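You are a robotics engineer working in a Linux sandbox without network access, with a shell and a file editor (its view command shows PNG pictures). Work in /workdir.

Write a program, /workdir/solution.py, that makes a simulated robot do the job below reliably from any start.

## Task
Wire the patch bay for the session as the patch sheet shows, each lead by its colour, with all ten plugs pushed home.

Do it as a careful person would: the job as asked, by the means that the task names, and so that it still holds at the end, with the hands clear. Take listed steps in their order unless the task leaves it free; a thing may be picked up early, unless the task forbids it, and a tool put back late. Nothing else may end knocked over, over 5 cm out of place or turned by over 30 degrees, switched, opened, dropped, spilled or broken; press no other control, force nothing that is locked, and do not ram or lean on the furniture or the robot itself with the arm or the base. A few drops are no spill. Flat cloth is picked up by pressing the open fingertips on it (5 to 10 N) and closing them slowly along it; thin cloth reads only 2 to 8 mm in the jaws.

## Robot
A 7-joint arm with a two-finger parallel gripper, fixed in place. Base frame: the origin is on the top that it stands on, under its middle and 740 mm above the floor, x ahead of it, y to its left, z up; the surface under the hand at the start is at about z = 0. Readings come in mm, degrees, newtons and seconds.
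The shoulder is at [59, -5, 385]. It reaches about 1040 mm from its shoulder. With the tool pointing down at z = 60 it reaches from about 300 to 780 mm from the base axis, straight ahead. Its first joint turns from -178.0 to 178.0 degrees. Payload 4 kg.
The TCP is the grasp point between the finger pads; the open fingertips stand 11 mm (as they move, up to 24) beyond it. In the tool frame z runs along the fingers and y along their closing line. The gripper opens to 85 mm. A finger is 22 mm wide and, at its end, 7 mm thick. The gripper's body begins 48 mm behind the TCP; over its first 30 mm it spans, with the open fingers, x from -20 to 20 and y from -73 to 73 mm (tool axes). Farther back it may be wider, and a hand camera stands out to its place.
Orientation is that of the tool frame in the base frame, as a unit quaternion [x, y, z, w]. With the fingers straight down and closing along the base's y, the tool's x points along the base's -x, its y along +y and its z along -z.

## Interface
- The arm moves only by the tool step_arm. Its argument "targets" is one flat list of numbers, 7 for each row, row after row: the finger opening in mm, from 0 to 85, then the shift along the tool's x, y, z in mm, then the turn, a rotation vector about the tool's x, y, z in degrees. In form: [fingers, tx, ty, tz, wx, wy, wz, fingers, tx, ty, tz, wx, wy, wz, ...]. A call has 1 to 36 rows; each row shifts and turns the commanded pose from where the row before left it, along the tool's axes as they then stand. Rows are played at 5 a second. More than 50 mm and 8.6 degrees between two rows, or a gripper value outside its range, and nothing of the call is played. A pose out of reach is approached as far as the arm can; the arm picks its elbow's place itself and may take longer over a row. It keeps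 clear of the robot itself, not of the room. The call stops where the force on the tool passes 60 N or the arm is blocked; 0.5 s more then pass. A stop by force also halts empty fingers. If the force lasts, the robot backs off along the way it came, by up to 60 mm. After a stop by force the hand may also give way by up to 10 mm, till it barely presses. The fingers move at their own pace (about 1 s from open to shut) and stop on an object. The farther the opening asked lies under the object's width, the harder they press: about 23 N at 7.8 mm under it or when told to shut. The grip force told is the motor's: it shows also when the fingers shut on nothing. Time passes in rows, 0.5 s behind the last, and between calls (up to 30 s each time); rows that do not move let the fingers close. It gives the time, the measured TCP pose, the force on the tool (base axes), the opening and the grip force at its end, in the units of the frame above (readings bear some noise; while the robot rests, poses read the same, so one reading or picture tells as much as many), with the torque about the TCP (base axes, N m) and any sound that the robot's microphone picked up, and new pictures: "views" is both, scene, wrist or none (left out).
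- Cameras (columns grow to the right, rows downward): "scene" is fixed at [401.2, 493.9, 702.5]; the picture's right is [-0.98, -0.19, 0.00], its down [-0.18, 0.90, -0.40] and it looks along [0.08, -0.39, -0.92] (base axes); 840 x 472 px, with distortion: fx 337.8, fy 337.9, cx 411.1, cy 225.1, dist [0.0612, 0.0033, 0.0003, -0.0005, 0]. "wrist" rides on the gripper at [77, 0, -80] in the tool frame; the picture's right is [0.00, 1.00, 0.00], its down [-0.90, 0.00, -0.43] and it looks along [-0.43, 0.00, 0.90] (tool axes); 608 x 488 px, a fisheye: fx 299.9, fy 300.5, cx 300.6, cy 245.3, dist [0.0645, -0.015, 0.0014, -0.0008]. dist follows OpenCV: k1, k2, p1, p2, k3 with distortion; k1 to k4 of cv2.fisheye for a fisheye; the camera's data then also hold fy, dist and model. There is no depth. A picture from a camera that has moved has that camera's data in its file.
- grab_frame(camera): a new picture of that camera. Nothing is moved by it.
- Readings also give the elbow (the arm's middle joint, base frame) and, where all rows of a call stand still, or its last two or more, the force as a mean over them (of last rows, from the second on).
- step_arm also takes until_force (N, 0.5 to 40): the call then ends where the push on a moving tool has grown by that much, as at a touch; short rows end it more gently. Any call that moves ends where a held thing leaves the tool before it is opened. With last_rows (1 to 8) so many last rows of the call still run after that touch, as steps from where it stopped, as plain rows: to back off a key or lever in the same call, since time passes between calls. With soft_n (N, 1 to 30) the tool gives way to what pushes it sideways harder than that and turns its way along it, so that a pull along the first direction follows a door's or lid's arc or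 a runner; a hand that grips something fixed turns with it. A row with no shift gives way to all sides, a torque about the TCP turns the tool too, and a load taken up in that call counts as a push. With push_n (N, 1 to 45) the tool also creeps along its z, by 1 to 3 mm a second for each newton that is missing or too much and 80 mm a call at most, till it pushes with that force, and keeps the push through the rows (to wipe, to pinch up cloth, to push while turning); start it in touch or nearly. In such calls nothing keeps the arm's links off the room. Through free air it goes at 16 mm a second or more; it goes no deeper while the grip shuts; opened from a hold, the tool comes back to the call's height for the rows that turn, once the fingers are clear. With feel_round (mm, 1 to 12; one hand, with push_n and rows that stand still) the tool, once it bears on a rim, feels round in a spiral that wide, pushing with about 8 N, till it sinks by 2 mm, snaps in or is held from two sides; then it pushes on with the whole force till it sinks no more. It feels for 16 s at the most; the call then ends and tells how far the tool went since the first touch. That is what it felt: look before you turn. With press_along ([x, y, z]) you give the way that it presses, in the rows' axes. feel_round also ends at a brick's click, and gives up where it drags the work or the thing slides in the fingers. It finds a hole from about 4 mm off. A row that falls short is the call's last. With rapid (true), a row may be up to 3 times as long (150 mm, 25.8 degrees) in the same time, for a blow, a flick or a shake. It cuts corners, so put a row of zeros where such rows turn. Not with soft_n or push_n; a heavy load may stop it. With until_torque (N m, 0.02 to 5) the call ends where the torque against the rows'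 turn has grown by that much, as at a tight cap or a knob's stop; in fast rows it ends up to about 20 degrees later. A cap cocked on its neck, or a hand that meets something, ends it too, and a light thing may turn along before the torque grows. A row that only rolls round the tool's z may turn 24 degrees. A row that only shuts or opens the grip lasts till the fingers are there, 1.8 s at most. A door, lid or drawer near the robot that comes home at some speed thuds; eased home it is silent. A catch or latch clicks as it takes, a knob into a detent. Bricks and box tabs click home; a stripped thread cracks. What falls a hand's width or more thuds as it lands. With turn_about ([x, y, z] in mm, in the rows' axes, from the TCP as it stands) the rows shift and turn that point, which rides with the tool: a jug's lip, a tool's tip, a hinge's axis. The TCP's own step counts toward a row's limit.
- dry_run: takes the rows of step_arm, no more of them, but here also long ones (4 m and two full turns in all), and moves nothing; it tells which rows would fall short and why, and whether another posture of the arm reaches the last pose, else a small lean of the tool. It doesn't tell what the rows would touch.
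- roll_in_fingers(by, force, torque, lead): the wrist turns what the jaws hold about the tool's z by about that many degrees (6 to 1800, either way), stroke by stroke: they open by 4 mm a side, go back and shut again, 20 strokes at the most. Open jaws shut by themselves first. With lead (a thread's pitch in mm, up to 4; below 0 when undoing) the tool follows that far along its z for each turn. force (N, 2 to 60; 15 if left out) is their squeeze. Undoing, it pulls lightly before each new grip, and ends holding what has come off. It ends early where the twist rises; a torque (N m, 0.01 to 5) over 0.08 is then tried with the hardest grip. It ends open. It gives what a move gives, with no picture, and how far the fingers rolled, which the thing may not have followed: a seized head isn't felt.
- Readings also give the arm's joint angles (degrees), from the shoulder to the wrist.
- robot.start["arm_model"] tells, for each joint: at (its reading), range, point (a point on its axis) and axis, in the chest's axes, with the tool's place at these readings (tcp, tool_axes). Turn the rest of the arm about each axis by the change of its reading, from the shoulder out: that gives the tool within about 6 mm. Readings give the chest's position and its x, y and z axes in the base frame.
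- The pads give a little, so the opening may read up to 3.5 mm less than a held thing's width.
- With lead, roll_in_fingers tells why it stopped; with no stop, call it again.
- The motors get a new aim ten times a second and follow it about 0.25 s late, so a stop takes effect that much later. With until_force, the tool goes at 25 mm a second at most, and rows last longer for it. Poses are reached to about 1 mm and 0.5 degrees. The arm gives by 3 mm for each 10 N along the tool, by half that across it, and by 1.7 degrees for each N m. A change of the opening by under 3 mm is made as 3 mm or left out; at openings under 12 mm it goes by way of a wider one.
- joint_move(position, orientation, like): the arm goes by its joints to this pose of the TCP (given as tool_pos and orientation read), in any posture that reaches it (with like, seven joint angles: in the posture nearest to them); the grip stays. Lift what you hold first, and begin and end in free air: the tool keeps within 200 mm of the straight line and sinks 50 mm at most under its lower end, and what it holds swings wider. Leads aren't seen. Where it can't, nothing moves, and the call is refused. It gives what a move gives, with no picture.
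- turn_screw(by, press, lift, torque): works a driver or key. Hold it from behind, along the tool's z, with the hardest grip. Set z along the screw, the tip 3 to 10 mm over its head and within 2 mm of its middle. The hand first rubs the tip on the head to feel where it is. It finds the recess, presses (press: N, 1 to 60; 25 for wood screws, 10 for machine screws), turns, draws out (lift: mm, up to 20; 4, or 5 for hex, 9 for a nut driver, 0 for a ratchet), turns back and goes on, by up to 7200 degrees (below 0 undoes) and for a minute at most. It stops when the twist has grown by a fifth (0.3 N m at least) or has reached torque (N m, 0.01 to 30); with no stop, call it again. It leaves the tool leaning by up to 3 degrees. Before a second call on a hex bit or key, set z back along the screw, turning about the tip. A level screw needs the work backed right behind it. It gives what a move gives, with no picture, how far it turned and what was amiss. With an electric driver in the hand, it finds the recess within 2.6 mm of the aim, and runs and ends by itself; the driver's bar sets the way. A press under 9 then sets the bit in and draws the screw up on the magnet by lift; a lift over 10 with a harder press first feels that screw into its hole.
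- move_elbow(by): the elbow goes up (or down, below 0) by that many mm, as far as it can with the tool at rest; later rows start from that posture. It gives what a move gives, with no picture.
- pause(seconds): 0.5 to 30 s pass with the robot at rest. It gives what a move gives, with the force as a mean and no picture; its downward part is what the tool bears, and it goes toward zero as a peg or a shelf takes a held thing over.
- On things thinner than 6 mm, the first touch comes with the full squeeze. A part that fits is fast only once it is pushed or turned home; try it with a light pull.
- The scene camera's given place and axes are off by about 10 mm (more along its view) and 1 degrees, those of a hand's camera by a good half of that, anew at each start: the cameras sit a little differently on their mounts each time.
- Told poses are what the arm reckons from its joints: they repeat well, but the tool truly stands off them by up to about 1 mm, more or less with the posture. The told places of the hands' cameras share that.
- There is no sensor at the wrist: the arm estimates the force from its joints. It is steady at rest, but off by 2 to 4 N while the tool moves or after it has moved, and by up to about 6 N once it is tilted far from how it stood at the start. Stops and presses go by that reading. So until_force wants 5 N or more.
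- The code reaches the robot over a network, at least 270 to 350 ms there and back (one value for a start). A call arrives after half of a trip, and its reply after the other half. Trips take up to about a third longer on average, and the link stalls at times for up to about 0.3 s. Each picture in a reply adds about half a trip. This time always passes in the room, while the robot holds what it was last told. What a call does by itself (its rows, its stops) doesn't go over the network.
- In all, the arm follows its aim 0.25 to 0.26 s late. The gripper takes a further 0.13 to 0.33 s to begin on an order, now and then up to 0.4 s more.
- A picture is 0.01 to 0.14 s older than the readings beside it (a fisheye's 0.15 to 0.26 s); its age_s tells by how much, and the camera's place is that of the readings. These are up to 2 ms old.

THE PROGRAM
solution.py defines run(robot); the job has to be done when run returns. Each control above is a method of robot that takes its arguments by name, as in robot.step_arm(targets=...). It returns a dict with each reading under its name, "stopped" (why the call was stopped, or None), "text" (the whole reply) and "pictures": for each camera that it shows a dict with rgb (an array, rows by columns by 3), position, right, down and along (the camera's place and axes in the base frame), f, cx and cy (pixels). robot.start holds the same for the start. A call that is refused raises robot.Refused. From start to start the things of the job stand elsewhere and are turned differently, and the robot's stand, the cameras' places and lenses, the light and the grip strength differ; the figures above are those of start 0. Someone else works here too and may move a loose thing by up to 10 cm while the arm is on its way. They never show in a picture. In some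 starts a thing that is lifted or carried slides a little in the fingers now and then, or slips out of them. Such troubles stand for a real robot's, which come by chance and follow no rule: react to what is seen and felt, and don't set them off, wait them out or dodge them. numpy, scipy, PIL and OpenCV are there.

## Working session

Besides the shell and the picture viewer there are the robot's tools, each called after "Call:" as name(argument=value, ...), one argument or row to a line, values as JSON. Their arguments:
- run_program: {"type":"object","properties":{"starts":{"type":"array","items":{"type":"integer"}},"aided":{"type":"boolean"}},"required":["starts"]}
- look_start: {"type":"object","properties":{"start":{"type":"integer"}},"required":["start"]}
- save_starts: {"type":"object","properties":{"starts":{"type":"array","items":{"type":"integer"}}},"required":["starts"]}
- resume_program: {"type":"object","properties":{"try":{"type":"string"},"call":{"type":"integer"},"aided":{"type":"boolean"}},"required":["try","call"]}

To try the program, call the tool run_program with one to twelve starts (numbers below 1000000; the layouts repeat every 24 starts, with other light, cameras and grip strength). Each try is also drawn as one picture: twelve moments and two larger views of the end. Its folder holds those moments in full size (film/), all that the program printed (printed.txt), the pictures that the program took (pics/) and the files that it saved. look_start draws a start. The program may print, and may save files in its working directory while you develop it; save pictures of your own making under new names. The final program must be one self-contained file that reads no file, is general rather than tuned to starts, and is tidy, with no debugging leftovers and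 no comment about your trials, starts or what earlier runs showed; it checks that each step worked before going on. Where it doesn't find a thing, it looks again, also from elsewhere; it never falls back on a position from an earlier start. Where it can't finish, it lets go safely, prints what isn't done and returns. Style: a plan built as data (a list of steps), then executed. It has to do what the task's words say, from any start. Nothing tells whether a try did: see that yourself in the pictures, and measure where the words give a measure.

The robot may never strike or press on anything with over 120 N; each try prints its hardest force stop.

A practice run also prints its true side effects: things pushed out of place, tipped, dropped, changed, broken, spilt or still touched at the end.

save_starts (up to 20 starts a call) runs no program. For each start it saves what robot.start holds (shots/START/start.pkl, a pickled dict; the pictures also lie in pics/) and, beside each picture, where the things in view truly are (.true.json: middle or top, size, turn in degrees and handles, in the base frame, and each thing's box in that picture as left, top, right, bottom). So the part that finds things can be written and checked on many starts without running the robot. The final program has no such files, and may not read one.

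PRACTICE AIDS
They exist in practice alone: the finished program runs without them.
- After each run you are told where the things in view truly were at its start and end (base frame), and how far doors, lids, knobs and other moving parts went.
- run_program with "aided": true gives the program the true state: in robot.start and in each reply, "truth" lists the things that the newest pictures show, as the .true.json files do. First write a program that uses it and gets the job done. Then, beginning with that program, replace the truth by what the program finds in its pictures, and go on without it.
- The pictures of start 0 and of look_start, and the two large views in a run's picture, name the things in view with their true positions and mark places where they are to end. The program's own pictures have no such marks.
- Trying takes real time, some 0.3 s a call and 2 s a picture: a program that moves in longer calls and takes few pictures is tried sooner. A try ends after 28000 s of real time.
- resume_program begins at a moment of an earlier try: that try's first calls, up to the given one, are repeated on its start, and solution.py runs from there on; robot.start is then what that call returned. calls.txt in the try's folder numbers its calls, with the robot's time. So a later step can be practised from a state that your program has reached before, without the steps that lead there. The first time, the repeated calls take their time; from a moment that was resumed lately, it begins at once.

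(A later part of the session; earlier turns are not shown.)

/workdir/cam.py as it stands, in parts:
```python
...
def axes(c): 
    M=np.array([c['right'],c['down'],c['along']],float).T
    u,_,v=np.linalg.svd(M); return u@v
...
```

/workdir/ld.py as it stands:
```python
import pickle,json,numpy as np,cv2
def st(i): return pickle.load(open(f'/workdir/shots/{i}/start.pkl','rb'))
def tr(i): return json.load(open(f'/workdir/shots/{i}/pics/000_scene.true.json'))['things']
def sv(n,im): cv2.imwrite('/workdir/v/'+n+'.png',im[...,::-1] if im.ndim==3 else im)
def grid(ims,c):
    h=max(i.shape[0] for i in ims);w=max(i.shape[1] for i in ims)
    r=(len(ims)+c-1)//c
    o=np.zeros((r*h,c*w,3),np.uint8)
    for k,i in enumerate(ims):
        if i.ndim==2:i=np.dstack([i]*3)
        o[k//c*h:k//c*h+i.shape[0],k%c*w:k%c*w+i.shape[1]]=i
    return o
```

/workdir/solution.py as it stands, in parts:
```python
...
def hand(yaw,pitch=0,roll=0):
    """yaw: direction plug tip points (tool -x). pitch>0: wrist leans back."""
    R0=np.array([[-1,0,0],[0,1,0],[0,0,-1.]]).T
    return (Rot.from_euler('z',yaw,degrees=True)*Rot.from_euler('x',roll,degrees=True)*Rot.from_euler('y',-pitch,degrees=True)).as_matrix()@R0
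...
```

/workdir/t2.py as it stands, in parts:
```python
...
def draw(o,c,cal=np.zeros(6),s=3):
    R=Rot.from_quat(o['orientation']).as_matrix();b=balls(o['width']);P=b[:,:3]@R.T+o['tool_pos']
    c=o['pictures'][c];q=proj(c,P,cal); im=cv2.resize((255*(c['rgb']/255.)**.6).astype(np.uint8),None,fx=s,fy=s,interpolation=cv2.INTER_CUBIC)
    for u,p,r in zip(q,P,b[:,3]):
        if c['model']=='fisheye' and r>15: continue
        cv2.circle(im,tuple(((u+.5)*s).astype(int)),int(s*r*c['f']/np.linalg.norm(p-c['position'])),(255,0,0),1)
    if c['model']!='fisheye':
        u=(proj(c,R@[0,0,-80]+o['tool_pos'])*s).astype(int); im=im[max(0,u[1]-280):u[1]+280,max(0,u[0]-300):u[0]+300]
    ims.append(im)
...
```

View /workdir/v/a.png

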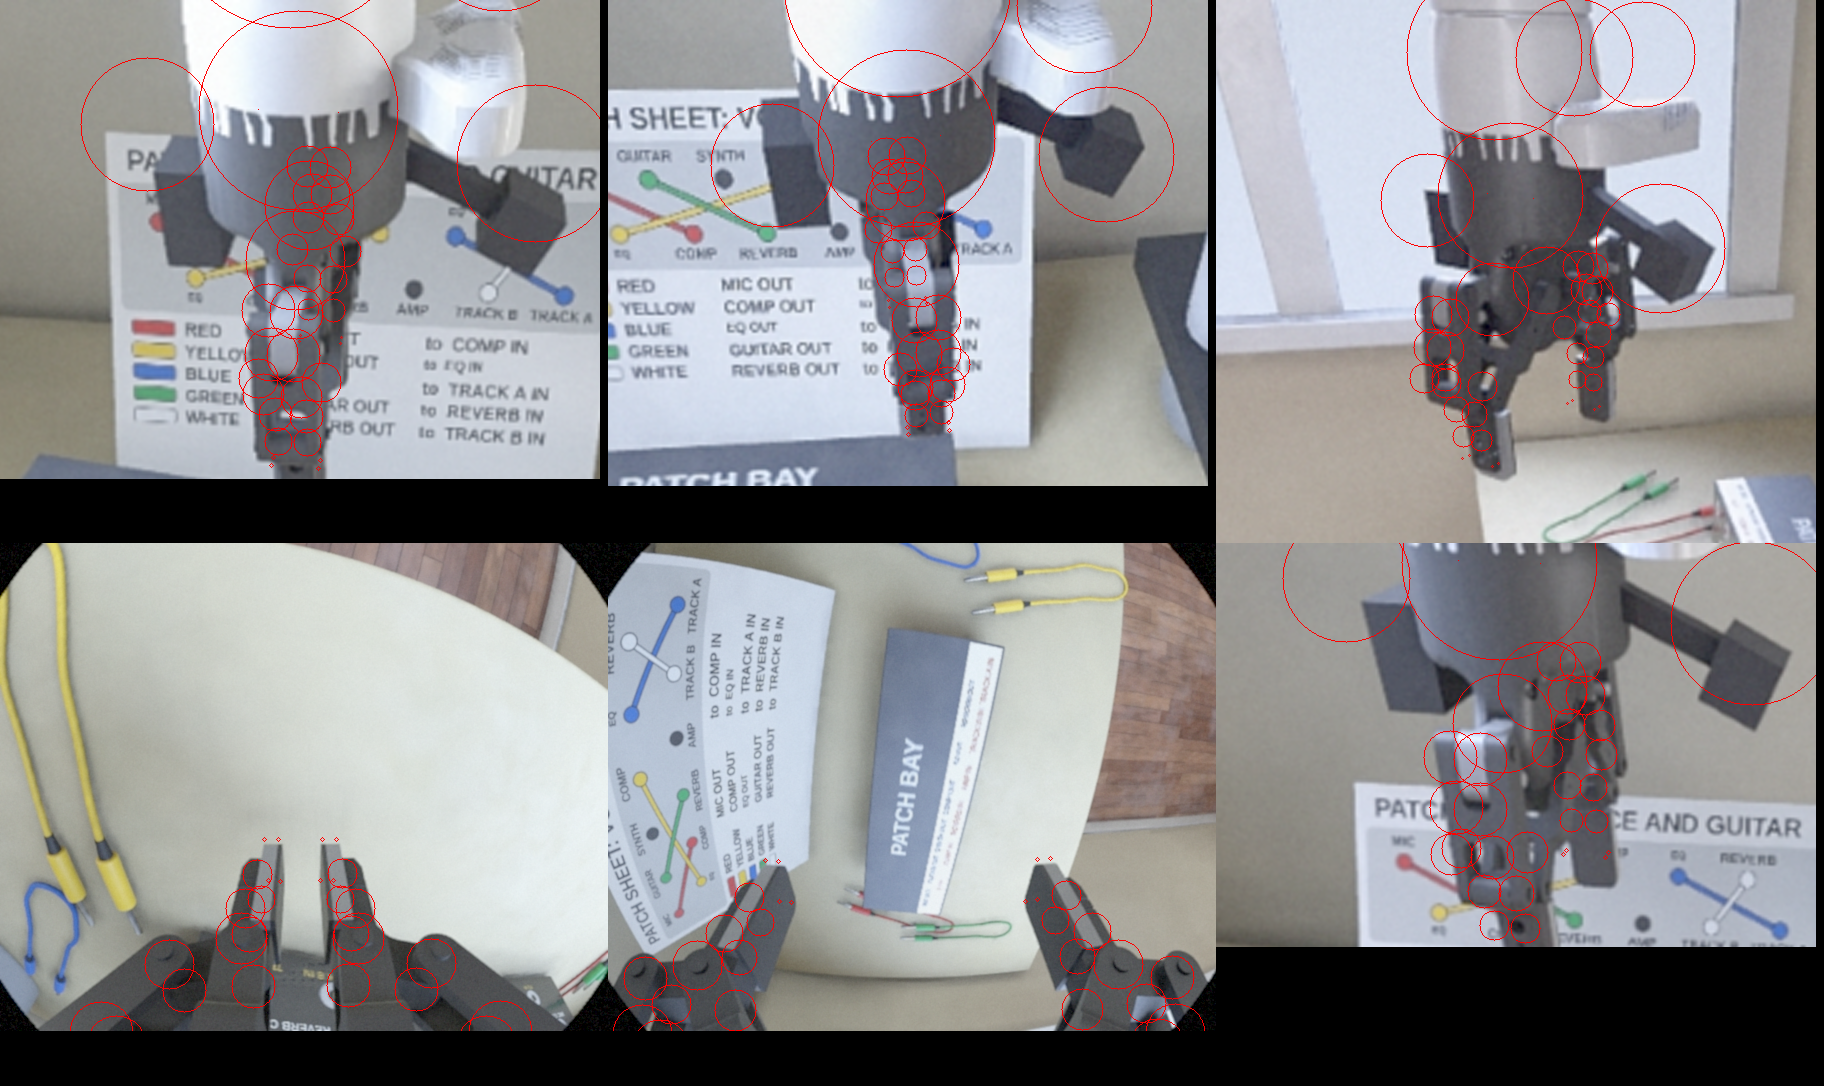

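```bash
cd /workdir; cat > src/a_head.py <<'E'
"""Wire a patch bay as its patch sheet shows.

The hand camera is calibrated on the bay's sockets, and the wiring is read from the
sheet's diagram. Then each plug is found, gripped by its barrel, and twisted into its
socket till it snaps home. Lengths are in mm, angles in degrees, forces in newtons.
"""
import itertools
from collections import namedtuple

import cv2
import numpy as np
from scipy.optimize import least_squares
from scipy.spatial.transform import Rotation

X, Y, Z = np.eye(3)

# The bay's frame: origin under the middle of its face, x into it, y to the left, z up.
BAY_DEPTH, BAY_LENGTH, BAY_HEIGHT = 120.0, 380.0, 92.0
SOCKET_STEP = 56.0
SOCKETS = {(row, i): np.array([0.0, first - SOCKET_STEP * i, height])
           for row, first, height in (("out", 154.0, 72.0), ("in", 126.0, 33.0))
           for i in range(6)}
RING_RADII = (3.7, 9.7)

# A plug along its axis, from the middle of its barrel.
BOOT_END, BARREL_END, PIN_END = -31.0, 19.0, 49.0
BARREL_RADIUS, PIN_RADIUS = 7.0, 3.2
PIN_LENGTH = PIN_END - BARREL_END
COLOURS = ("red", "yellow", "blue", "green", "white")

# The hand's frame: origin where a plug's axis lies between the pads, x away from the
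# camera (where a held plug points), y along the closing line, z towards the wrist.
GRIP_BEYOND_TCP = 17.4
TOOL_IN_HAND = np.diag([-1.0, 1.0, -1.0])
SHOULDER = np.array([60.0, 0.0, 385.0])
UPPER_ARM, FOREARM, HAND_LENGTH = 420.8, 314.3, 327.0
WRIST_REACH = (275.0, 726.0)
OPEN, SHUT = 26.0, 0.0
TRAVEL_HEIGHT = 112.0


class Trouble(Exception):
    """A step did not work out."""


# ---------------------------------------------------------------- geometry

class Pose(namedtuple("Pose", "p R")):
    """A frame: its origin and, as columns, its axes."""

    def out(self, points):
        return np.asarray(points, float) @ self.R.T + self.p

    def into(self, points):
        return (np.asarray(points, float) - self.p) @ self.R

    def then(self, shift=(0, 0, 0), R=np.eye(3)):
        return Pose(self.out(shift), self.R @ R)

    def inverse(self):
        return Pose(-self.p @ self.R, self.R.T)

    def at_height(self, z):
        return Pose(np.array([self.p[0], self.p[1], z]), self.R)

    @property
    def yaw(self):
        return bearing(self.R[:, 0])


def norm(v):
    return np.linalg.norm(v, axis=-1)


def unit(v):
    return v / np.maximum(norm(v), 1e-9)[..., None]


def bearing(v):
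    return float(np.degrees(np.arctan2(v[1], v[0])))


def wrap(angle):
    return (angle + 180.0) % 360.0 - 180.0


def turn(vector):
    return Rotation.from_rotvec(vector, degrees=True).as_matrix()


def turn_of(R):
    return Rotation.from_matrix(R).as_rotvec(degrees=True)


def attitude(yaw=0.0, pitch=0.0, roll=0.0):
    """Axes turned by yaw, then rolled about their x, then leant back by pitch."""
    return Rotation.from_euler("ZXY", [yaw, roll, -pitch], degrees=True).as_matrix()


def flat_pose(x, y, yaw, z=0.0):
    return Pose(np.array([x, y, z], float), attitude(yaw))


def lean(up):
    """The least turn that takes z to up."""
    axis = np.cross(Z, up)
    return turn(unit(axis) * np.degrees(np.arctan2(norm(axis), up[2])))


def corners(low, high):
    return np.array(list(itertools.product(*zip(low, high))), float)


class Box(namedtuple("Box", "pose low high")):
    def distance(self, points):
        q = self.pose.into(points)
        beyond = np.maximum(np.asarray(self.low) - q, q - np.asarray(self.high))
        return norm(np.maximum(beyond, 0)) + np.minimum(beyond.max(-1), 0)


def bay_box(bay):
    return Box(bay, (0, -BAY_LENGTH / 2, 0), (BAY_DEPTH, BAY_LENGTH / 2, BAY_HEIGHT))


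BASE = flat_pose(0, 0, 0)
ROBOT_BOXES = [Box(BASE, (-80, -120, 62), (124, 238, 104)),    # mounting plate
               Box(BASE, (-98, -60, 0), (98, 60, 70)),         # pedestal
               Box(BASE, (-70, -98, 0), (70, 98, 70)),
               Box(BASE, (10, -50, 100), (110, 50, 440)),      # the arm's column
               Box(BASE, (-80, 145, 100), (0, 225, 1000))]     # mast


def hand_balls(opening):
    """Centres (hand frame) and radii of balls that fill the hand."""
    h = opening / 2
    tip = -7.0 + 13.4 * (max(opening - 8, 0) / 77) ** 2.2
    quarter = [(10, h + 1, tip + 1, 1), (10, h + 6, tip + 1, 1), (6, h + 7, tip + 15, 6),
               (6, h + 9, tip + 30, 7), (7, h + 17, tip + 42, 7), (7, h + 25, tip + 51, 8),
               (12, h + 7, tip + 45, 8), (4, h / 2 + 41, tip / 2 + 68, 10), (5, 57, 85, 10),
               (0, 22, 85, 20)]
    balls = [(sx * x, sy * y, z, r) for x, y, z, r in quarter for sx in (-1, 1) for sy in (-1, 1)]
    balls += [(0, 0, 122, 41), (0, 0, 180, 48), (0, 0, 250, 48), (0, 0, 327, 55),
              (-84, 0, 110, 24), (45, 12, 100, 20), (45, -12, 100, 20),
              (-60, 28, 155, 26), (-60, -28, 155, 26)]
    balls = np.array(balls, float)
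    return balls[:, :3], balls[:, 3]


E
cat > src/b_shot.py <<'E'
# ---------------------------------------------------------------- pictures

class Shot:
    """A picture with its camera. mount is the camera's shift and turn on its mount."""

    def __init__(self, picture, mount=np.zeros(6), hand=None, opening=OPEN):
        self.rgb = np.asarray(picture["rgb"], np.float32)
        u, _, v = np.linalg.svd(np.array([picture[k] for k in ("right", "down", "along")]).T)
        self.told = Pose(np.array(picture["position"], float), u @ v)
        self.focal = np.array([picture["f"], picture.get("fy", picture["f"])])
        self.centre = np.array([picture["cx"], picture["cy"]])
        self.dist = np.r_[picture.get("dist", []), np.zeros(5)]
        self.fisheye = picture.get("model") == "fisheye"
        self.hand, self.opening = hand, opening
        self.remount(mount)

    def remount(self, mount):
        self.camera = self.told.then(mount[:3], turn(mount[3:]))

    def project(self, points):
        q = self.camera.into(points)
        k = self.dist
        if self.fisheye:
            r = np.maximum(norm(q[..., :2]), 1e-9)
            t = np.minimum(np.arctan2(r, q[..., 2]), 1.6)
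            xy = q[..., :2] * (t * np.polyval([*k[3::-1], 1], t * t) / r)[..., None]
        else:
            a, b = np.moveaxis(np.clip(q[..., :2] / np.maximum(q[..., 2:], 1e-3), -4, 4), -1, 0)
            r2 = a * a + b * b
            gain = np.polyval([k[4], k[1], k[0], 1], r2)
            xy = np.stack([a * gain + 2 * k[2] * a * b + k[3] * (r2 + 2 * a * a),
                           b * gain + 2 * k[3] * a * b + k[2] * (r2 + 2 * b * b)], -1)
        return xy * self.focal + self.centre

    def sample(self, points, image=None):
        """The picture's values (or those of an image like it) at points in space."""
        image = self.rgb if image is None else image
        pixels = self.project(points).astype(np.float32)
        values = cv2.remap(image, pixels.reshape(-1, pixels.shape[-2], 2), None, cv2.INTER_LINEAR)
        return values.reshape(pixels.shape[:-1] + image.shape[2:])

    def clear_view(self, boxes=()):
        """1 where neither the lens's rim nor the hand nor one of the boxes fills the picture."""
        rows, columns = self.rgb.shape[:2]
        mask = np.full((rows, columns), not self.fisheye, np.float32)
        if self.fisheye:
            cv2.circle(mask, tuple(self.centre.astype(int)), int(1.09 * self.focal[0]), 1, -1)
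        if self.hand is not None:
            h = self.opening / 2
            parts = [((-12, h - 0.5, -8), (12, h + 8, 32)), ((-13, h, 2), (13, h + 14, 32)),
                     ((-15, h, 24), (15, h + 19, 60)), ((-15, h, 35), (15, h + 34, 60)),
                     ((-15, h, 50), (15, h + 48, 80)), ((-20, -65, 64), (20, 65, 90))]
            flipped = self.hand.then(R=attitude(180))
            boxes = [*boxes, *(Box(side, *part) for part in parts for side in (self.hand, flipped))]
        for box in boxes:
            lattice = np.stack(np.meshgrid(*np.linspace(box.low, box.high, 6).T), -1)
            pixels = self.project(box.pose.out(lattice.reshape(-1, 3)))
            cv2.fillConvexPoly(mask, cv2.convexHull(np.round(pixels).astype(np.int32)), 0)
        return mask


def plane(pose, xs, ys):
    """Points on a frame's xy plane: one row for each y, one column for each x."""
    x, y = np.meshgrid(xs, ys)
    return pose.out(np.stack([x, y, np.zeros_like(x)], -1))


def span(half, step):
    return np.arange(-half, half + step / 2, step, dtype=float)


def blur(image, sigma):
    return cv2.GaussianBlur(np.asarray(image, np.float32), (0, 0), sigma)


def match(image, template):
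    """Correlation of an odd-sized template, centred on each pixel of the image."""
    score = cv2.matchTemplate(image.astype(np.float32), template.astype(np.float32),
                              cv2.TM_CCOEFF_NORMED)
    return np.pad(score, [(n // 2, n // 2) for n in template.shape])


def peaks(score, least, apart):
    """Rows and columns of the local maxima over least, the best first."""
    top = cv2.dilate(score, np.ones((2 * apart + 1,) * 2, np.uint8))
    found = np.argwhere((score == top) & (score > least))
    return found[np.argsort(-score[tuple(found.T)])]


def summit(three):
    """Where the parabola through three values peaks, from the middle one."""
    a, b, c = three
    return float(np.clip(0.5 * (a - c) / min(a - 2 * b + c, -1e-9), -1, 1))


# ---------------------------------------------------------------- finding the bay

def bay_top_shade(x, y):
    """Brightness of the bay's top: a white strip in front, a title on the dark rest."""
    return np.where(x < 36, 1.0, np.where((abs(x - 76) < 11) & (abs(y) < 79), 0.55, 0.0))


def bay_likeness(shot, bay):
    """How well a picture agrees with a dark box at this pose on a lighter table."""
    lid = bay.then((BAY_DEPTH / 2, 0, BAY_HEIGHT))
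    points = plane(lid, span(100, 5), span(230, 5))
    eye, q = bay.into(shot.camera.p), bay.into(points)
    box = bay_box(bay)
    with np.errstate(divide="ignore", invalid="ignore"):
        hits = (np.array([box.low, box.high])[:, None, None] - eye) / (q - eye)
    on_box = hits.min(0).max(-1) < hits.max(0).min(-1)
    on_top = box.distance(points) < 0.1
    model = np.where(on_top, bay_top_shade(q[..., 0], q[..., 1]), np.where(on_box, -0.2, 0.75))
    grey = shot.sample(points).mean(-1)
    if (grey > 1).mean() < 0.7:
        return 0.0
    return np.corrcoef(blur(model, 1)[grey > 1], np.log(grey[grey > 1] + 10))[0, 1]


def bay_guesses(shot):
    """Rough poses of the bay from its top, as (likeness, pose)."""
    step = 6.0
    points = plane(flat_pose(450, 0, 0, BAY_HEIGHT), span(660, step), span(840, step))
    grey = np.log(shot.sample(points, blur(shot.rgb.mean(-1), 1)) + 10)
    grey += np.indices(grey.shape).sum(0) % 2 * 0.1    # plain areas must not correlate
    guesses = []
    for yaw in range(0, 360, 4):
        q = flat_pose(0, 0, yaw).into(plane(BASE, span(204, step), span(204, step)))
        inside = ((abs(q[..., 0]) < BAY_DEPTH / 2) & (abs(q[..., 1]) < BAY_LENGTH / 2)) * 1.0
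        shade = bay_top_shade(q[..., 0] + BAY_DEPTH / 2, q[..., 1])
        weight = inside / inside.sum()
        shade -= (shade * weight).sum()
        spread = cv2.filter2D(grey * grey, -1, weight) - cv2.filter2D(grey, -1, weight) ** 2
        score = cv2.filter2D(grey, -1, shade * weight) / np.sqrt(
            (spread + 0.01) * (shade * shade * weight).sum(), dtype=np.float32)
        for r, c in peaks(score, 0.45, 4)[:6]:
            guesses.append(flat_pose(*points[r, c, :2], yaw).then((-BAY_DEPTH / 2, 0, 0)))
    return sorted(((bay_likeness(shot, g), g) for g in guesses), key=lambda g: -g[0])


def find_rings(shot, bay):
    """The bright rings of empty sockets, as points on the plane of the bay's face."""
    step = 0.5
    face = bay.then((0, 0, BAY_HEIGHT / 2), np.array([Y, Z, X]).T)
    points = plane(face, span(260, step), span(100, step))
    radius = norm(plane(BASE, span(11.5, step), span(11.5, step)))
    ring = blur((radius > RING_RADII[0]) & (radius < RING_RADII[1]), 1.6)
    grey = shot.sample(points, shot.rgb.mean(-1))
    score = match(grey + np.indices(grey.shape).sum(0) % 2 * 4, ring)
    seen = cv2.blur(shot.sample(points, shot.clear_view()), (33, 33)) > 0.95
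    return np.array([points[r, c] + step * (summit(score[r, c - 1:c + 2]) * face.R[:, 0]
                                            + summit(score[r - 1:r + 2, c]) * face.R[:, 1])
                     for r, c in peaks(score, 0.72, 20) if seen[r, c]]).reshape(-1, 3)


def name_rings(rings, bay, free):
    """Match rings with the whole pattern of free sockets, where the bay is known roughly."""
    found = bay.into(rings)[:, 1:] @ [1, 1j]
    model = np.array([SOCKETS[s][1:] for s in free]) @ [1, 1j]
    matches = set()
    for a, b in itertools.combinations(found, 2):
        for m, n in itertools.permutations(model, 2):
            gain = (b - a) / (n - m)
            if abs(gain - 1) < 0.25 and abs(a - m) < 120:
                miss = abs((a + gain * (model - m))[:, None] - found)
                matches.add(tuple((s, int(row.argmin())) for s, row in zip(free, miss)
                                  if row.min() < 9))
    best = max(matches, key=len, default=())
    if any(len(other) == len(best) and not set(other) & set(best) for other in matches):
        return {}
    return {s: rings[i] for s, i in best}


def near_rings(rings, bay, free, within):
    """Match rings with the free sockets that are expected right there."""
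    named = {}
    for s in free:
        miss = norm(rings - bay.out(SOCKETS[s]))
        if len(rings) and miss.min() < within:
            named[s] = rings[miss.argmin()]
    return named


def fit_bay(sightings, bay, mount=None):
    """Fit the bay's pose, and the mount if given, to a list of (shot, named rings).

    Gives the pose, the mount and the typical misfit in pixels.
    """
    marks = [(shot, np.array([SOCKETS[s] for s in named]), shot.project(list(named.values())))
             for shot, named in sightings if named]
    first = np.r_[bay.p[:2], bay.yaw]

    def misfit(v):
        pose = flat_pose(*v[:3])
        if mount is not None:
            for shot, _, _ in marks:
                shot.remount(v[3:])
        return np.concatenate([(shot.project(pose.out(model)) - pixels).ravel()
                               for shot, model, pixels in marks])

    def cost(v):
        return np.r_[misfit(v), 0.01 * (v[:3] - first), 0.02 * v[3:6], 0.2 * v[6:]]

    start = first if mount is None else np.r_[first, mount]
    v = least_squares(cost, least_squares(cost, start).x, loss="soft_l1", f_scale=0.6).x
    return flat_pose(*v[:3]), v[3:], float(np.percentile(abs(misfit(v)), 80))


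E
cat > mk.sh <<'E'
#!/bin/bash
# mk.sh [dev file]: join the parts; a dev file is appended for practice only
cd /workdir; cat src/[a-h]_*.py > lib.py; cat lib.py $@ > solution.py; python3 -c "import solution"
E
chmod +x mk.sh; ./mk.sh; cat > t3.py <<'E'
from ld import *; from lib import *; import time
for i in range(24):
    s=st(i); T=[x for n in('scene','wrist') for x in json.load(open(f'shots/{i}/pics/000_{n}.true.json'))['things'] if x['name']=='patch bay']
    out=[]
    for n in('scene','wrist'):
        t=time.time();g=bay_guesses(Shot(s['pictures'][n]))
        if not g: out.append('none');continue
        b=g[0][1]; o=[x[0] for x in g if norm(x[1].p-b.p)>80 or abs(wrap(x[1].yaw-b.yaw))>30]
        c=b.out([60,0,0])
        out.append(f"{g[0][0]:.2f} 2nd {o[0] if o else 0:.2f} "+(f"err {(c-T[0]['centre'])[:2].round()} {wrap(b.yaw-90-T[0]['yaw']):.0f}" if T else f"{c.round()} {b.yaw:.0f}"))
    print(i,out,round(time.time()-t,1))
E
python3 t3.py
```

```text
0 ['0.68 2nd 0.68 err [-213.  331.] -174', '0.64 2nd 0.59 err [9. 1.] 2'] 1.1
1 ['0.83 2nd 0.68 [ 468. -270.    0.] -128', '0.66 2nd 0.57 [480. 216.   0.] 44'] 1.0
2 ['0.79 2nd 0.76 err [-3. -5.] -1', '0.67 2nd 0.53 err [21. -5.] -1'] 1.0
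3 ['0.78 2nd 0.69 [522. 126.   0.] -104', '0.76 2nd 0.58 [522. 138.   0.] -104'] 1.1
4 ['0.72 2nd 0.69 [810. 432.   0.] 132', '0.84 2nd 0.53 [ 510. -246.    0.] -136'] 1.0
5 ['0.78 2nd 0.75 [486. 354.   0.] 44', '0.66 2nd 0.64 [ 510. -222.    0.] -144'] 1.1
6 ['0.77 2nd 0.76 err [222. 511.] -102', '0.78 2nd 0.60 err [-12.  -5.] -2'] 1.1
7 ['0.74 2nd 0.71 [ 708. -840.    0.] 180', '0.78 2nd 0.58 [ 546. -234.    0.] -128'] 1.1
8 ['0.88 2nd 0.66 [ 510. -252.    0.] -136', '0.76 2nd 0.64 [ 504. -264.    0.] -132'] 1.1
9 ['0.72 2nd 0.69 err [ 465. -228.] -62', '0.65 2nd 0.64 err [285. 456.] -150'] 1.2
10 ['0.79 2nd 0.78 err [ -2. -20.] 0', '0.70 2nd 0.58 err [-2. -8.] 0'] 1.1
11 ['0.82 2nd 0.78 err [184. 541.] -83', '0.75 2nd 0.61 err [4. 1.] 1'] 1.0
12 ['0.70 2nd 0.70 err [-470. -344.] 73', '0.68 2nd 0.61 err [ 16. 526.] -83'] 1.1
13 ['0.74 2nd 0.72 [1020. -696.    0.] 136', '0.79 2nd 0.57 [ 540. -216.    0.] -140'] 1.2
14 ['0.76 2nd 0.75 [ 690. -696.    0.] 160', '0.74 2nd 0.64 [ 492. -240.    0.] -136'] 1.1
15 ['0.86 2nd 0.75 err [1. 2.] 0', '0.73 2nd 0.57 err [ -5. -10.] 0'] 1.1
16 ['0.71 2nd 0.71 [ 132. -462.    0.] 168', '0.71 2nd 0.56 [ 492. -216.    0.] -144'] 1.0
17 ['0.71 2nd 0.70 err [108. 705.] -82', '0.78 2nd 0.64 err [  0. -21.] -2'] 1.1
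18 ['0.75 2nd 0.69 err [-5. 14.] 2', '0.65 2nd 0.61 err [-5. -4.] -2'] 1.1
19 ['0.82 2nd 0.81 [  -6. -312.    0.] -24', '0.72 2nd 0.63 [ 450. -300.    0.] -140'] 1.1
20 ['0.78 2nd 0.70 err [ 18. -12.] 2', '0.66 2nd 0.50 err [ 36. -54.] -2'] 1.0
21 ['0.73 2nd 0.69 err [525. 878.] -106', '0.60 2nd 0.47 err [ 33. -40.] -2'] 1.1
22 ['0.74 2nd 0.71 err [-646.  393.] -179', '0.53 2nd 0.52 err [ 2. -9.] -3'] 1.1
23 ['0.72 2nd 0.71 err [ 212. -403.] -55', '0.66 2nd 0.59 err [-160.  173.] -11'] 1.0
```

```bash
cd /workdir; cat > ed.py <<'E'
def rep(f,a,b):
    p='/workdir/src/'+f; s=open(p).read(); assert s.count(a)==1,(s.count(a),a); open(p,'w').write(s.replace(a,b))
def between(f,a,b,new):
    p='/workdir/src/'+f; s=open(p).read(); assert s.count(a)==1,(s.count(a),a); i=s.index(a); j=s.index(b,i+1) if b else len(s); open(p,'w').write(s[:i]+new+s[j:])
E
python3 - <<'E'
from ed import *
between('b_shot.py','    model = np.where(on_top','def bay_guesses','''    model = np.where(on_top, bay_top_shade(q[..., 0], q[..., 1]), np.where(on_box, -0.2, 0.75))
    rgb = shot.sample(points)
    seen = rgb.sum(-1) > 3
    dark = seen & on_top & (abs(q[..., 0] - 78) < 30) & (abs(q[..., 1]) < 150)
    if seen.mean() < 0.7 or dark.sum() < 300:
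        return 0.0
    rgb = np.log(blur(rgb, 1) + 10)
    grey, blueness, model = rgb.mean(-1), rgb[..., 2] - rgb[..., 0], blur(model, 1)
    return np.mean([correlation(model[seen], grey[seen]), correlation(model[dark], grey[dark]),
                    correlation(on_box[seen], blueness[seen])])


''')
rep('b_shot.py','def match(','''def correlation(a, b):
    return float(unit(a - a.mean()) @ unit(b - b.mean()))


def match(''')
rep('b_shot.py','    grey += np.indices(grey.shape).sum(0) % 2 * 0.1    # plain areas must not correlate\n','')
rep('b_shot.py','peaks(score, 0.45, 4)[:6]','peaks(score, 0.45, 4)[:10]')
E
./mk.sh; python3 t3.py
```

```text
0 ['0.76 2nd 0.49 err [ 3. 13.] -2', '0.75 2nd 0.41 err [9. 1.] 2'] 1.1
1 ['0.86 2nd 0.44 [ 468. -270.    0.] -128', '0.35 2nd 0.32 [816. -54.   0.] 52'] 1.1
2 ['0.75 2nd 0.56 err [-3. -5.] -1', '0.71 2nd 0.37 err [21. -5.] -1'] 1.1
3 ['0.78 2nd 0.64 [522. 126.   0.] -104', '0.75 2nd 0.41 [522. 138.   0.] -104'] 1.2
4 ['0.37 2nd 0.36 [ 426. -210.    0.] 44', '0.77 2nd 0.56 [ 510. -246.    0.] -136'] 1.2
5 ['0.49 2nd 0.42 [ 498. -222.    0.] 36', '0.62 2nd 0.31 [ 510. -222.    0.] -144'] 1.2
6 ['0.66 2nd 0.40 err [12.  7.] 2', '0.78 2nd 0.42 err [-12.  -5.] -2'] 1.2
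7 ['0.79 2nd 0.46 [ 552. -252.    0.] -124', '0.82 2nd 0.36 [ 546. -234.    0.] -128'] 1.1
8 ['0.84 2nd 0.45 [ 510. -252.    0.] -136', '0.67 2nd 0.31 [ 504. -264.    0.] -132'] 1.1
9 ['0.69 2nd 0.48 err [-3.  6.] -2', '0.63 2nd 0.37 err [ 3. -6.] 2'] 1.2
10 ['0.72 2nd 0.57 err [ -2. -20.] 0', '0.73 2nd 0.40 err [ -2. -14.] -4'] 1.2
11 ['0.78 2nd 0.43 err [-14.  13.] 1', '0.83 2nd 0.36 err [4. 1.] 1'] 1.1
12 ['0.66 2nd 0.48 err [-2. 16.] -3', '0.64 2nd 0.37 err [10. -2.] -3'] 1.1
13 ['0.72 2nd 0.53 [ 534. -240.    0.] -140', '0.77 2nd 0.44 [ 540. -216.    0.] -136'] 1.3
14 ['0.72 2nd 0.39 [ 498. -240.    0.] -136', '0.79 2nd 0.42 [ 492. -240.    0.] -136'] 1.2
15 ['0.76 2nd 0.65 err [1. 2.] 0', '0.78 2nd 0.37 err [ -5. -10.] 0'] 1.1
16 ['0.72 2nd 0.42 [ 492. -222.    0.] -144', '0.73 2nd 0.28 [ 498. -222.    0.] -140'] 1.1
17 ['0.79 2nd 0.45 err [12.  3.] -2', '0.82 2nd 0.36 err [  0. -21.] -2'] 1.1
18 ['0.73 2nd 0.50 err [-5. 14.] 2', '0.72 2nd 0.41 err [1. 2.] 2'] 1.2
19 ['0.73 2nd 0.56 [ 456. -306.    0.] -136', '0.75 2nd 0.49 [ 450. -300.    0.] -140'] 1.1
20 ['0.81 2nd 0.59 err [ 18. -12.] -2', '0.54 2nd 0.31 err [ 30. -48.] -6'] 1.0
21 ['0.69 2nd 0.39 err [27.  8.] 2', '0.53 2nd 0.34 err [ 33. -40.] -2'] 1.1
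22 ['0.74 2nd 0.42 err [ 2. -3.] 1', '0.63 2nd 0.37 err [ 8. -9.] -3'] 1.2
23 ['0.73 2nd 0.51 err [-28.   5.] 1', '0.72 2nd 0.43 err [ 2. -7.] 1'] 1.1
```

```bash
cd /workdir; cat > src/e_arm.py <<'E'
# ---------------------------------------------------------------- the arm

def wrist_of(hand):
    """From the shoulder to the wrist."""
    return hand.p + HAND_LENGTH * hand.R[:, 2] - SHOULDER


def in_reach(hand, spare=0.0):
    """Whether the arm, with its elbow up, can take the hand there."""
    wrist = wrist_of(hand)
    far = norm(wrist)
    if not WRIST_REACH[0] + spare <= far <= WRIST_REACH[1] - spare:
        return False
    along = (UPPER_ARM ** 2 + far ** 2 - FOREARM ** 2) / (2 * far)
    across = unit(Z - wrist * wrist[2] / far ** 2)
    elbow = along * unit(wrist) + np.sqrt(UPPER_ARM ** 2 - along ** 2) * across
    return unit(elbow - wrist) @ hand.R[:, 2] > np.cos(np.radians(110))


def leant_into_reach(hand):
    """The pose itself, or with the hand leant as little as brings it into reach."""
    wrist = wrist_of(hand)
    axis = unit(np.cross(Z, wrist)) * (1 if norm(wrist) < np.mean(WRIST_REACH) else -1)
    for angle in np.arange(0, 60, 0.5):
        leant = Pose(hand.p, turn(axis * angle) @ hand.R)
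        if in_reach(leant):
            return leant
    return hand


def winding(hand):
    """About where the last joint stands for this pose; it can't pass 180 degrees."""
    yaw = bearing(lean(hand.R[:, 2]).T @ hand.R[:, 0])
    return wrap(yaw - bearing(wrist_of(hand)) + 180)


def sweep(start, end, step, wound=None):
    """Poses along a straight line, turning the way that the last joint allows."""
    first, last = winding(start), winding(end)
    if wound is not None:
        first = wound + wrap(first - wound)
    spin = last - first + wrap(bearing(wrist_of(end)) - bearing(wrist_of(start)))
    yaw = bearing(lean(start.R[:, 2]).T @ start.R[:, 0])
    tilt = np.degrees(norm(end.R[:, 2] - start.R[:, 2]))
    count = int(max(norm(end.p - start.p) / step, np.hypot(spin, tilt) / 7.5)) + 1
    between = [Pose(start.p + t * (end.p - start.p),
                    lean(unit(start.R[:, 2] + t * (end.R[:, 2] - start.R[:, 2])))
                    @ attitude(yaw + t * spin)) for t in np.arange(1, count) / count]
    return [leant_into_reach(pose) for pose in between] + [end]


def clearance(hands, boxes, opening=OPEN):
    """The least gap between the hand, at any of these poses, and the boxes."""
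    centres, radii = hand_balls(opening)
    points = np.array([hand.out(centres) for hand in hands])
    return min(float((box.distance(points) - radii).min()) for box in boxes)


class Arm:
    """Moves the hand through poses, and keeps the newest readings."""

    def __init__(self, robot):
        self.robot = robot
        self.mount = np.zeros(6)
        self.opening = float(np.clip(robot.start["width"], 0, 85))
        self.sounds = ""
        self.read(robot.start)
        self.aim = self.hand

    def read(self, reply):
        tool = Rotation.from_quat(reply["orientation"]).as_matrix()
        self.hand = Pose(reply["tool_pos"] + GRIP_BEYOND_TCP * tool[:, 2], tool @ TOOL_IN_HAND)
        self.force = np.array(reply.get("mean force", reply["wrist_force"]), float)
        self.width = reply["width"]
        self.joints = reply["joint angles"]
        self.sounds += " " + str(reply.get("heard", ""))
        self.picture = reply["pictures"].get("wrist")

    def rows_to(self, poses):
        rows, at = [], self.aim
        for pose in poses:
            shift, spin = pose.p - at.p, turn_of(at.R.T @ pose.R)
            parts = int(max(norm(shift) / 49, norm(spin) / 8.4)) + 1
            for k in range(parts):
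                axes = at.R @ turn(spin * k / parts) @ TOOL_IN_HAND
                rows.append([self.opening, *(shift @ axes / parts), *(TOOL_IN_HAND @ spin / parts)])
            at = pose
        return rows

    def move(self, poses=(), opening=None, look=False, touching=False, guard=None):
        """Go through the poses, one to a row, and come to rest. False if it was stopped."""
        if opening is not None:
            self.opening = opening
        rows = self.rows_to(poses) + [[self.opening] + [0] * 6] * 2
        self.aim = poses[-1] if len(poses) else self.aim
        options = {"until_force": guard} if guard else {}
        for first in range(0, len(rows), 36):
            reply = self.robot.step_arm(
                targets=[float(v) for row in rows[first:first + 36] for v in row],
                views="wrist" if look and first + 36 >= len(rows) else "none", **options)
            self.read(reply)
            if reply["stopped"]:
                self.aim = self.hand
                return False
        if touching:
            return True
        # In free air the hand rests where the robot aims, which keeps our reckoning true.
        shift, spin = self.hand.p - self.aim.p, turn_of(self.hand.R @ self.aim.R.T)
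        trust = 1.0 if norm(shift) > 1.6 or norm(spin) > 0.8 else 0.25
        self.aim = Pose(self.aim.p + trust * shift, turn(trust * spin) @ self.aim.R)
        return norm(shift) < 12 and norm(spin) < 4

    def route(self, stops, step=45.0):
        """Poses from the present aim through the stops."""
        wound = self.joints[6] + self.joints[4] * np.cos(np.radians(self.joints[5]))
        poses = sweep(self.aim, stops[0], step, wound)
        for start, end in zip(stops, stops[1:]):
            poses += sweep(start, end, step)
        return poses

    def line(self, end, step):
        """Poses along a short straight line."""
        count = int(norm(end.p - self.aim.p) / step) + 1
        spin = turn_of(end.R @ self.aim.R.T)
        return [Pose(self.aim.p + t * (end.p - self.aim.p), turn(t * spin) @ self.aim.R)
                for t in np.arange(1, count + 1) / count]

    def shot(self):
        """What the hand's camera sees now."""
        picture = self.picture or self.robot.grab_frame(camera="wrist")["pictures"]["wrist"]
        self.picture = None
        return Shot(picture, self.mount, self.hand, self.width)

    def scene_shot(self):
        return Shot(self.robot.grab_frame(camera="scene")["pictures"]["scene"])


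E
cat > src/g_job.py <<'E'
# ---------------------------------------------------------------- the job

class Job:
    def __init__(self, robot):
        self.arm = Arm(robot)
        self.bay = None
        self.sheet = None
        self.seated = {}

    def free_sockets(self):
        return [s for s in SOCKETS if s not in self.seated]

    def obstacles(self):
        boxes = list(ROBOT_BOXES)
        if self.bay is not None:
            boxes.append(bay_box(self.bay))
            boxes.append(Box(self.bay, (200, -350, 0), (500, 350, 270)))
        return boxes

    def travel(self, goal, look=True):
        """Take the empty hand up, across and down to a pose, as low as is clear."""
        arm, boxes = self.arm, self.obstacles()
        goal = leant_into_reach(goal)
        wanted = min(12.0, clearance([arm.aim], boxes) - 1, clearance([goal], boxes) - 1)
        for height in (TRAVEL_HEIGHT, 160, 220, 300, 350):
            stops = [leant_into_reach(pose.at_height(height)) for pose in (arm.aim, goal)
                     if pose.p[2] < height]
            if clearance(arm.route(stops + [goal], 12.0), boxes) >= wanted:
                return arm.move(arm.route(stops + [goal]), OPEN, look)
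        return False

    def bay_view(self, x, y, z, yaw=0, pitch=0, roll=0):
        return self.bay.then((x, y, z), attitude(yaw, pitch, roll))

    def find_bay(self):
        arm = self.arm
        guesses = bay_guesses(arm.shot())[:1] + bay_guesses(arm.scene_shot())[:1]
        self.bay = max(guesses, key=lambda g: g[0])[1]
        self.travel(self.bay_view(20, -20, 320))
        score, self.bay = bay_guesses(arm.shot())[0]
        print('top score', score)

    def calibrate(self):
        arm, sightings = self.arm, []
        for view in ((-80, 0, 170, 0, 25), (-80, 70, 130, -40, 20), (-80, -100, 130, 40, 20),
                     (-15, -20, 125, 0, 0), (-70, -60, 80, 0, 30)):
            self.travel(self.bay_view(*view))
            shot = arm.shot()
            named = name_rings(find_rings(shot, self.bay), self.bay, self.free_sockets())
            sightings.append((shot, named))
            self.bay, arm.mount, misfit = fit_bay(sightings, self.bay, arm.mount)
            print(len(named), self.bay.out([60, 0, 0]).round(1), round(self.bay.yaw - 90, 2), arm.mount.round(2), round(misfit, 2))
E
cat > src/x_log.py <<'E'

import pickle, time
class Tap:
    def __init__(s, robot):
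        s.r=robot; s.start=robot.start; s.Refused=robot.Refused; s.log=[dict(robot.start)]; s.truth=robot.start.get('truth',[]); s.n=0; s.tag=''
    def __getattr__(s, name):
        def f(**k):
            o=getattr(s.r,name)(**k); s.n+=1
            s.log.append(dict({q:s.log[-1].get(q) for q in ('tool_pos','orientation','width')},**o,call=name,tag=s.tag,mount=s.job.arm.mount.copy(),bay=None if s.job.bay is None else tuple(s.job.bay),seated=dict(s.job.seated)))
            if 'truth' in o: s.truth=o['truth']
            if o.get('stopped'): print('   #',s.n,'STOP',o['stopped'],o.get('tool_pos'),o.get('wrist_force'),o.get('joint angles'))
            if o.get('heard') not in (None,'snap'): print('   #',s.n,'HEARD',o['heard'])
            return o
        return f
    def save(s): pickle.dump(s.log,open('log.pkl','wb'))
E
cat > src/x3.py <<'E'
def run(robot):
    t=time.time()
    r=Tap(robot); j=Job(r); r.job=j
    try:
        j.find_bay(); r.tag='cal'; j.calibrate()
        print([ (x['centre'],x['yaw']) for x in r.truth if x['name']=='patch bay'])
        r.tag='sheet'; print(j.travel(j.bay_view(130,0,330,0,15)))
        r.tag='survey'; P={}
        for y in (260,-330):
            print(j.travel(j.bay_view(20,y,250)), j.arm.joints)
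            P.update({x['name']:x for x in r.truth if 'plug' in x['name']})
        r.tag='hover'
        for n in ('white plug','yellow plug'):
            x=P[n]; print(j.travel(flat_pose(*x['centre'][:2],x['yaw']+90,112)), j.arm.joints)
    finally:
        r.save(); print(time.time()-t)
E
./mk.sh src/x_log.py src/x3.py
```

```text
(no output)
```

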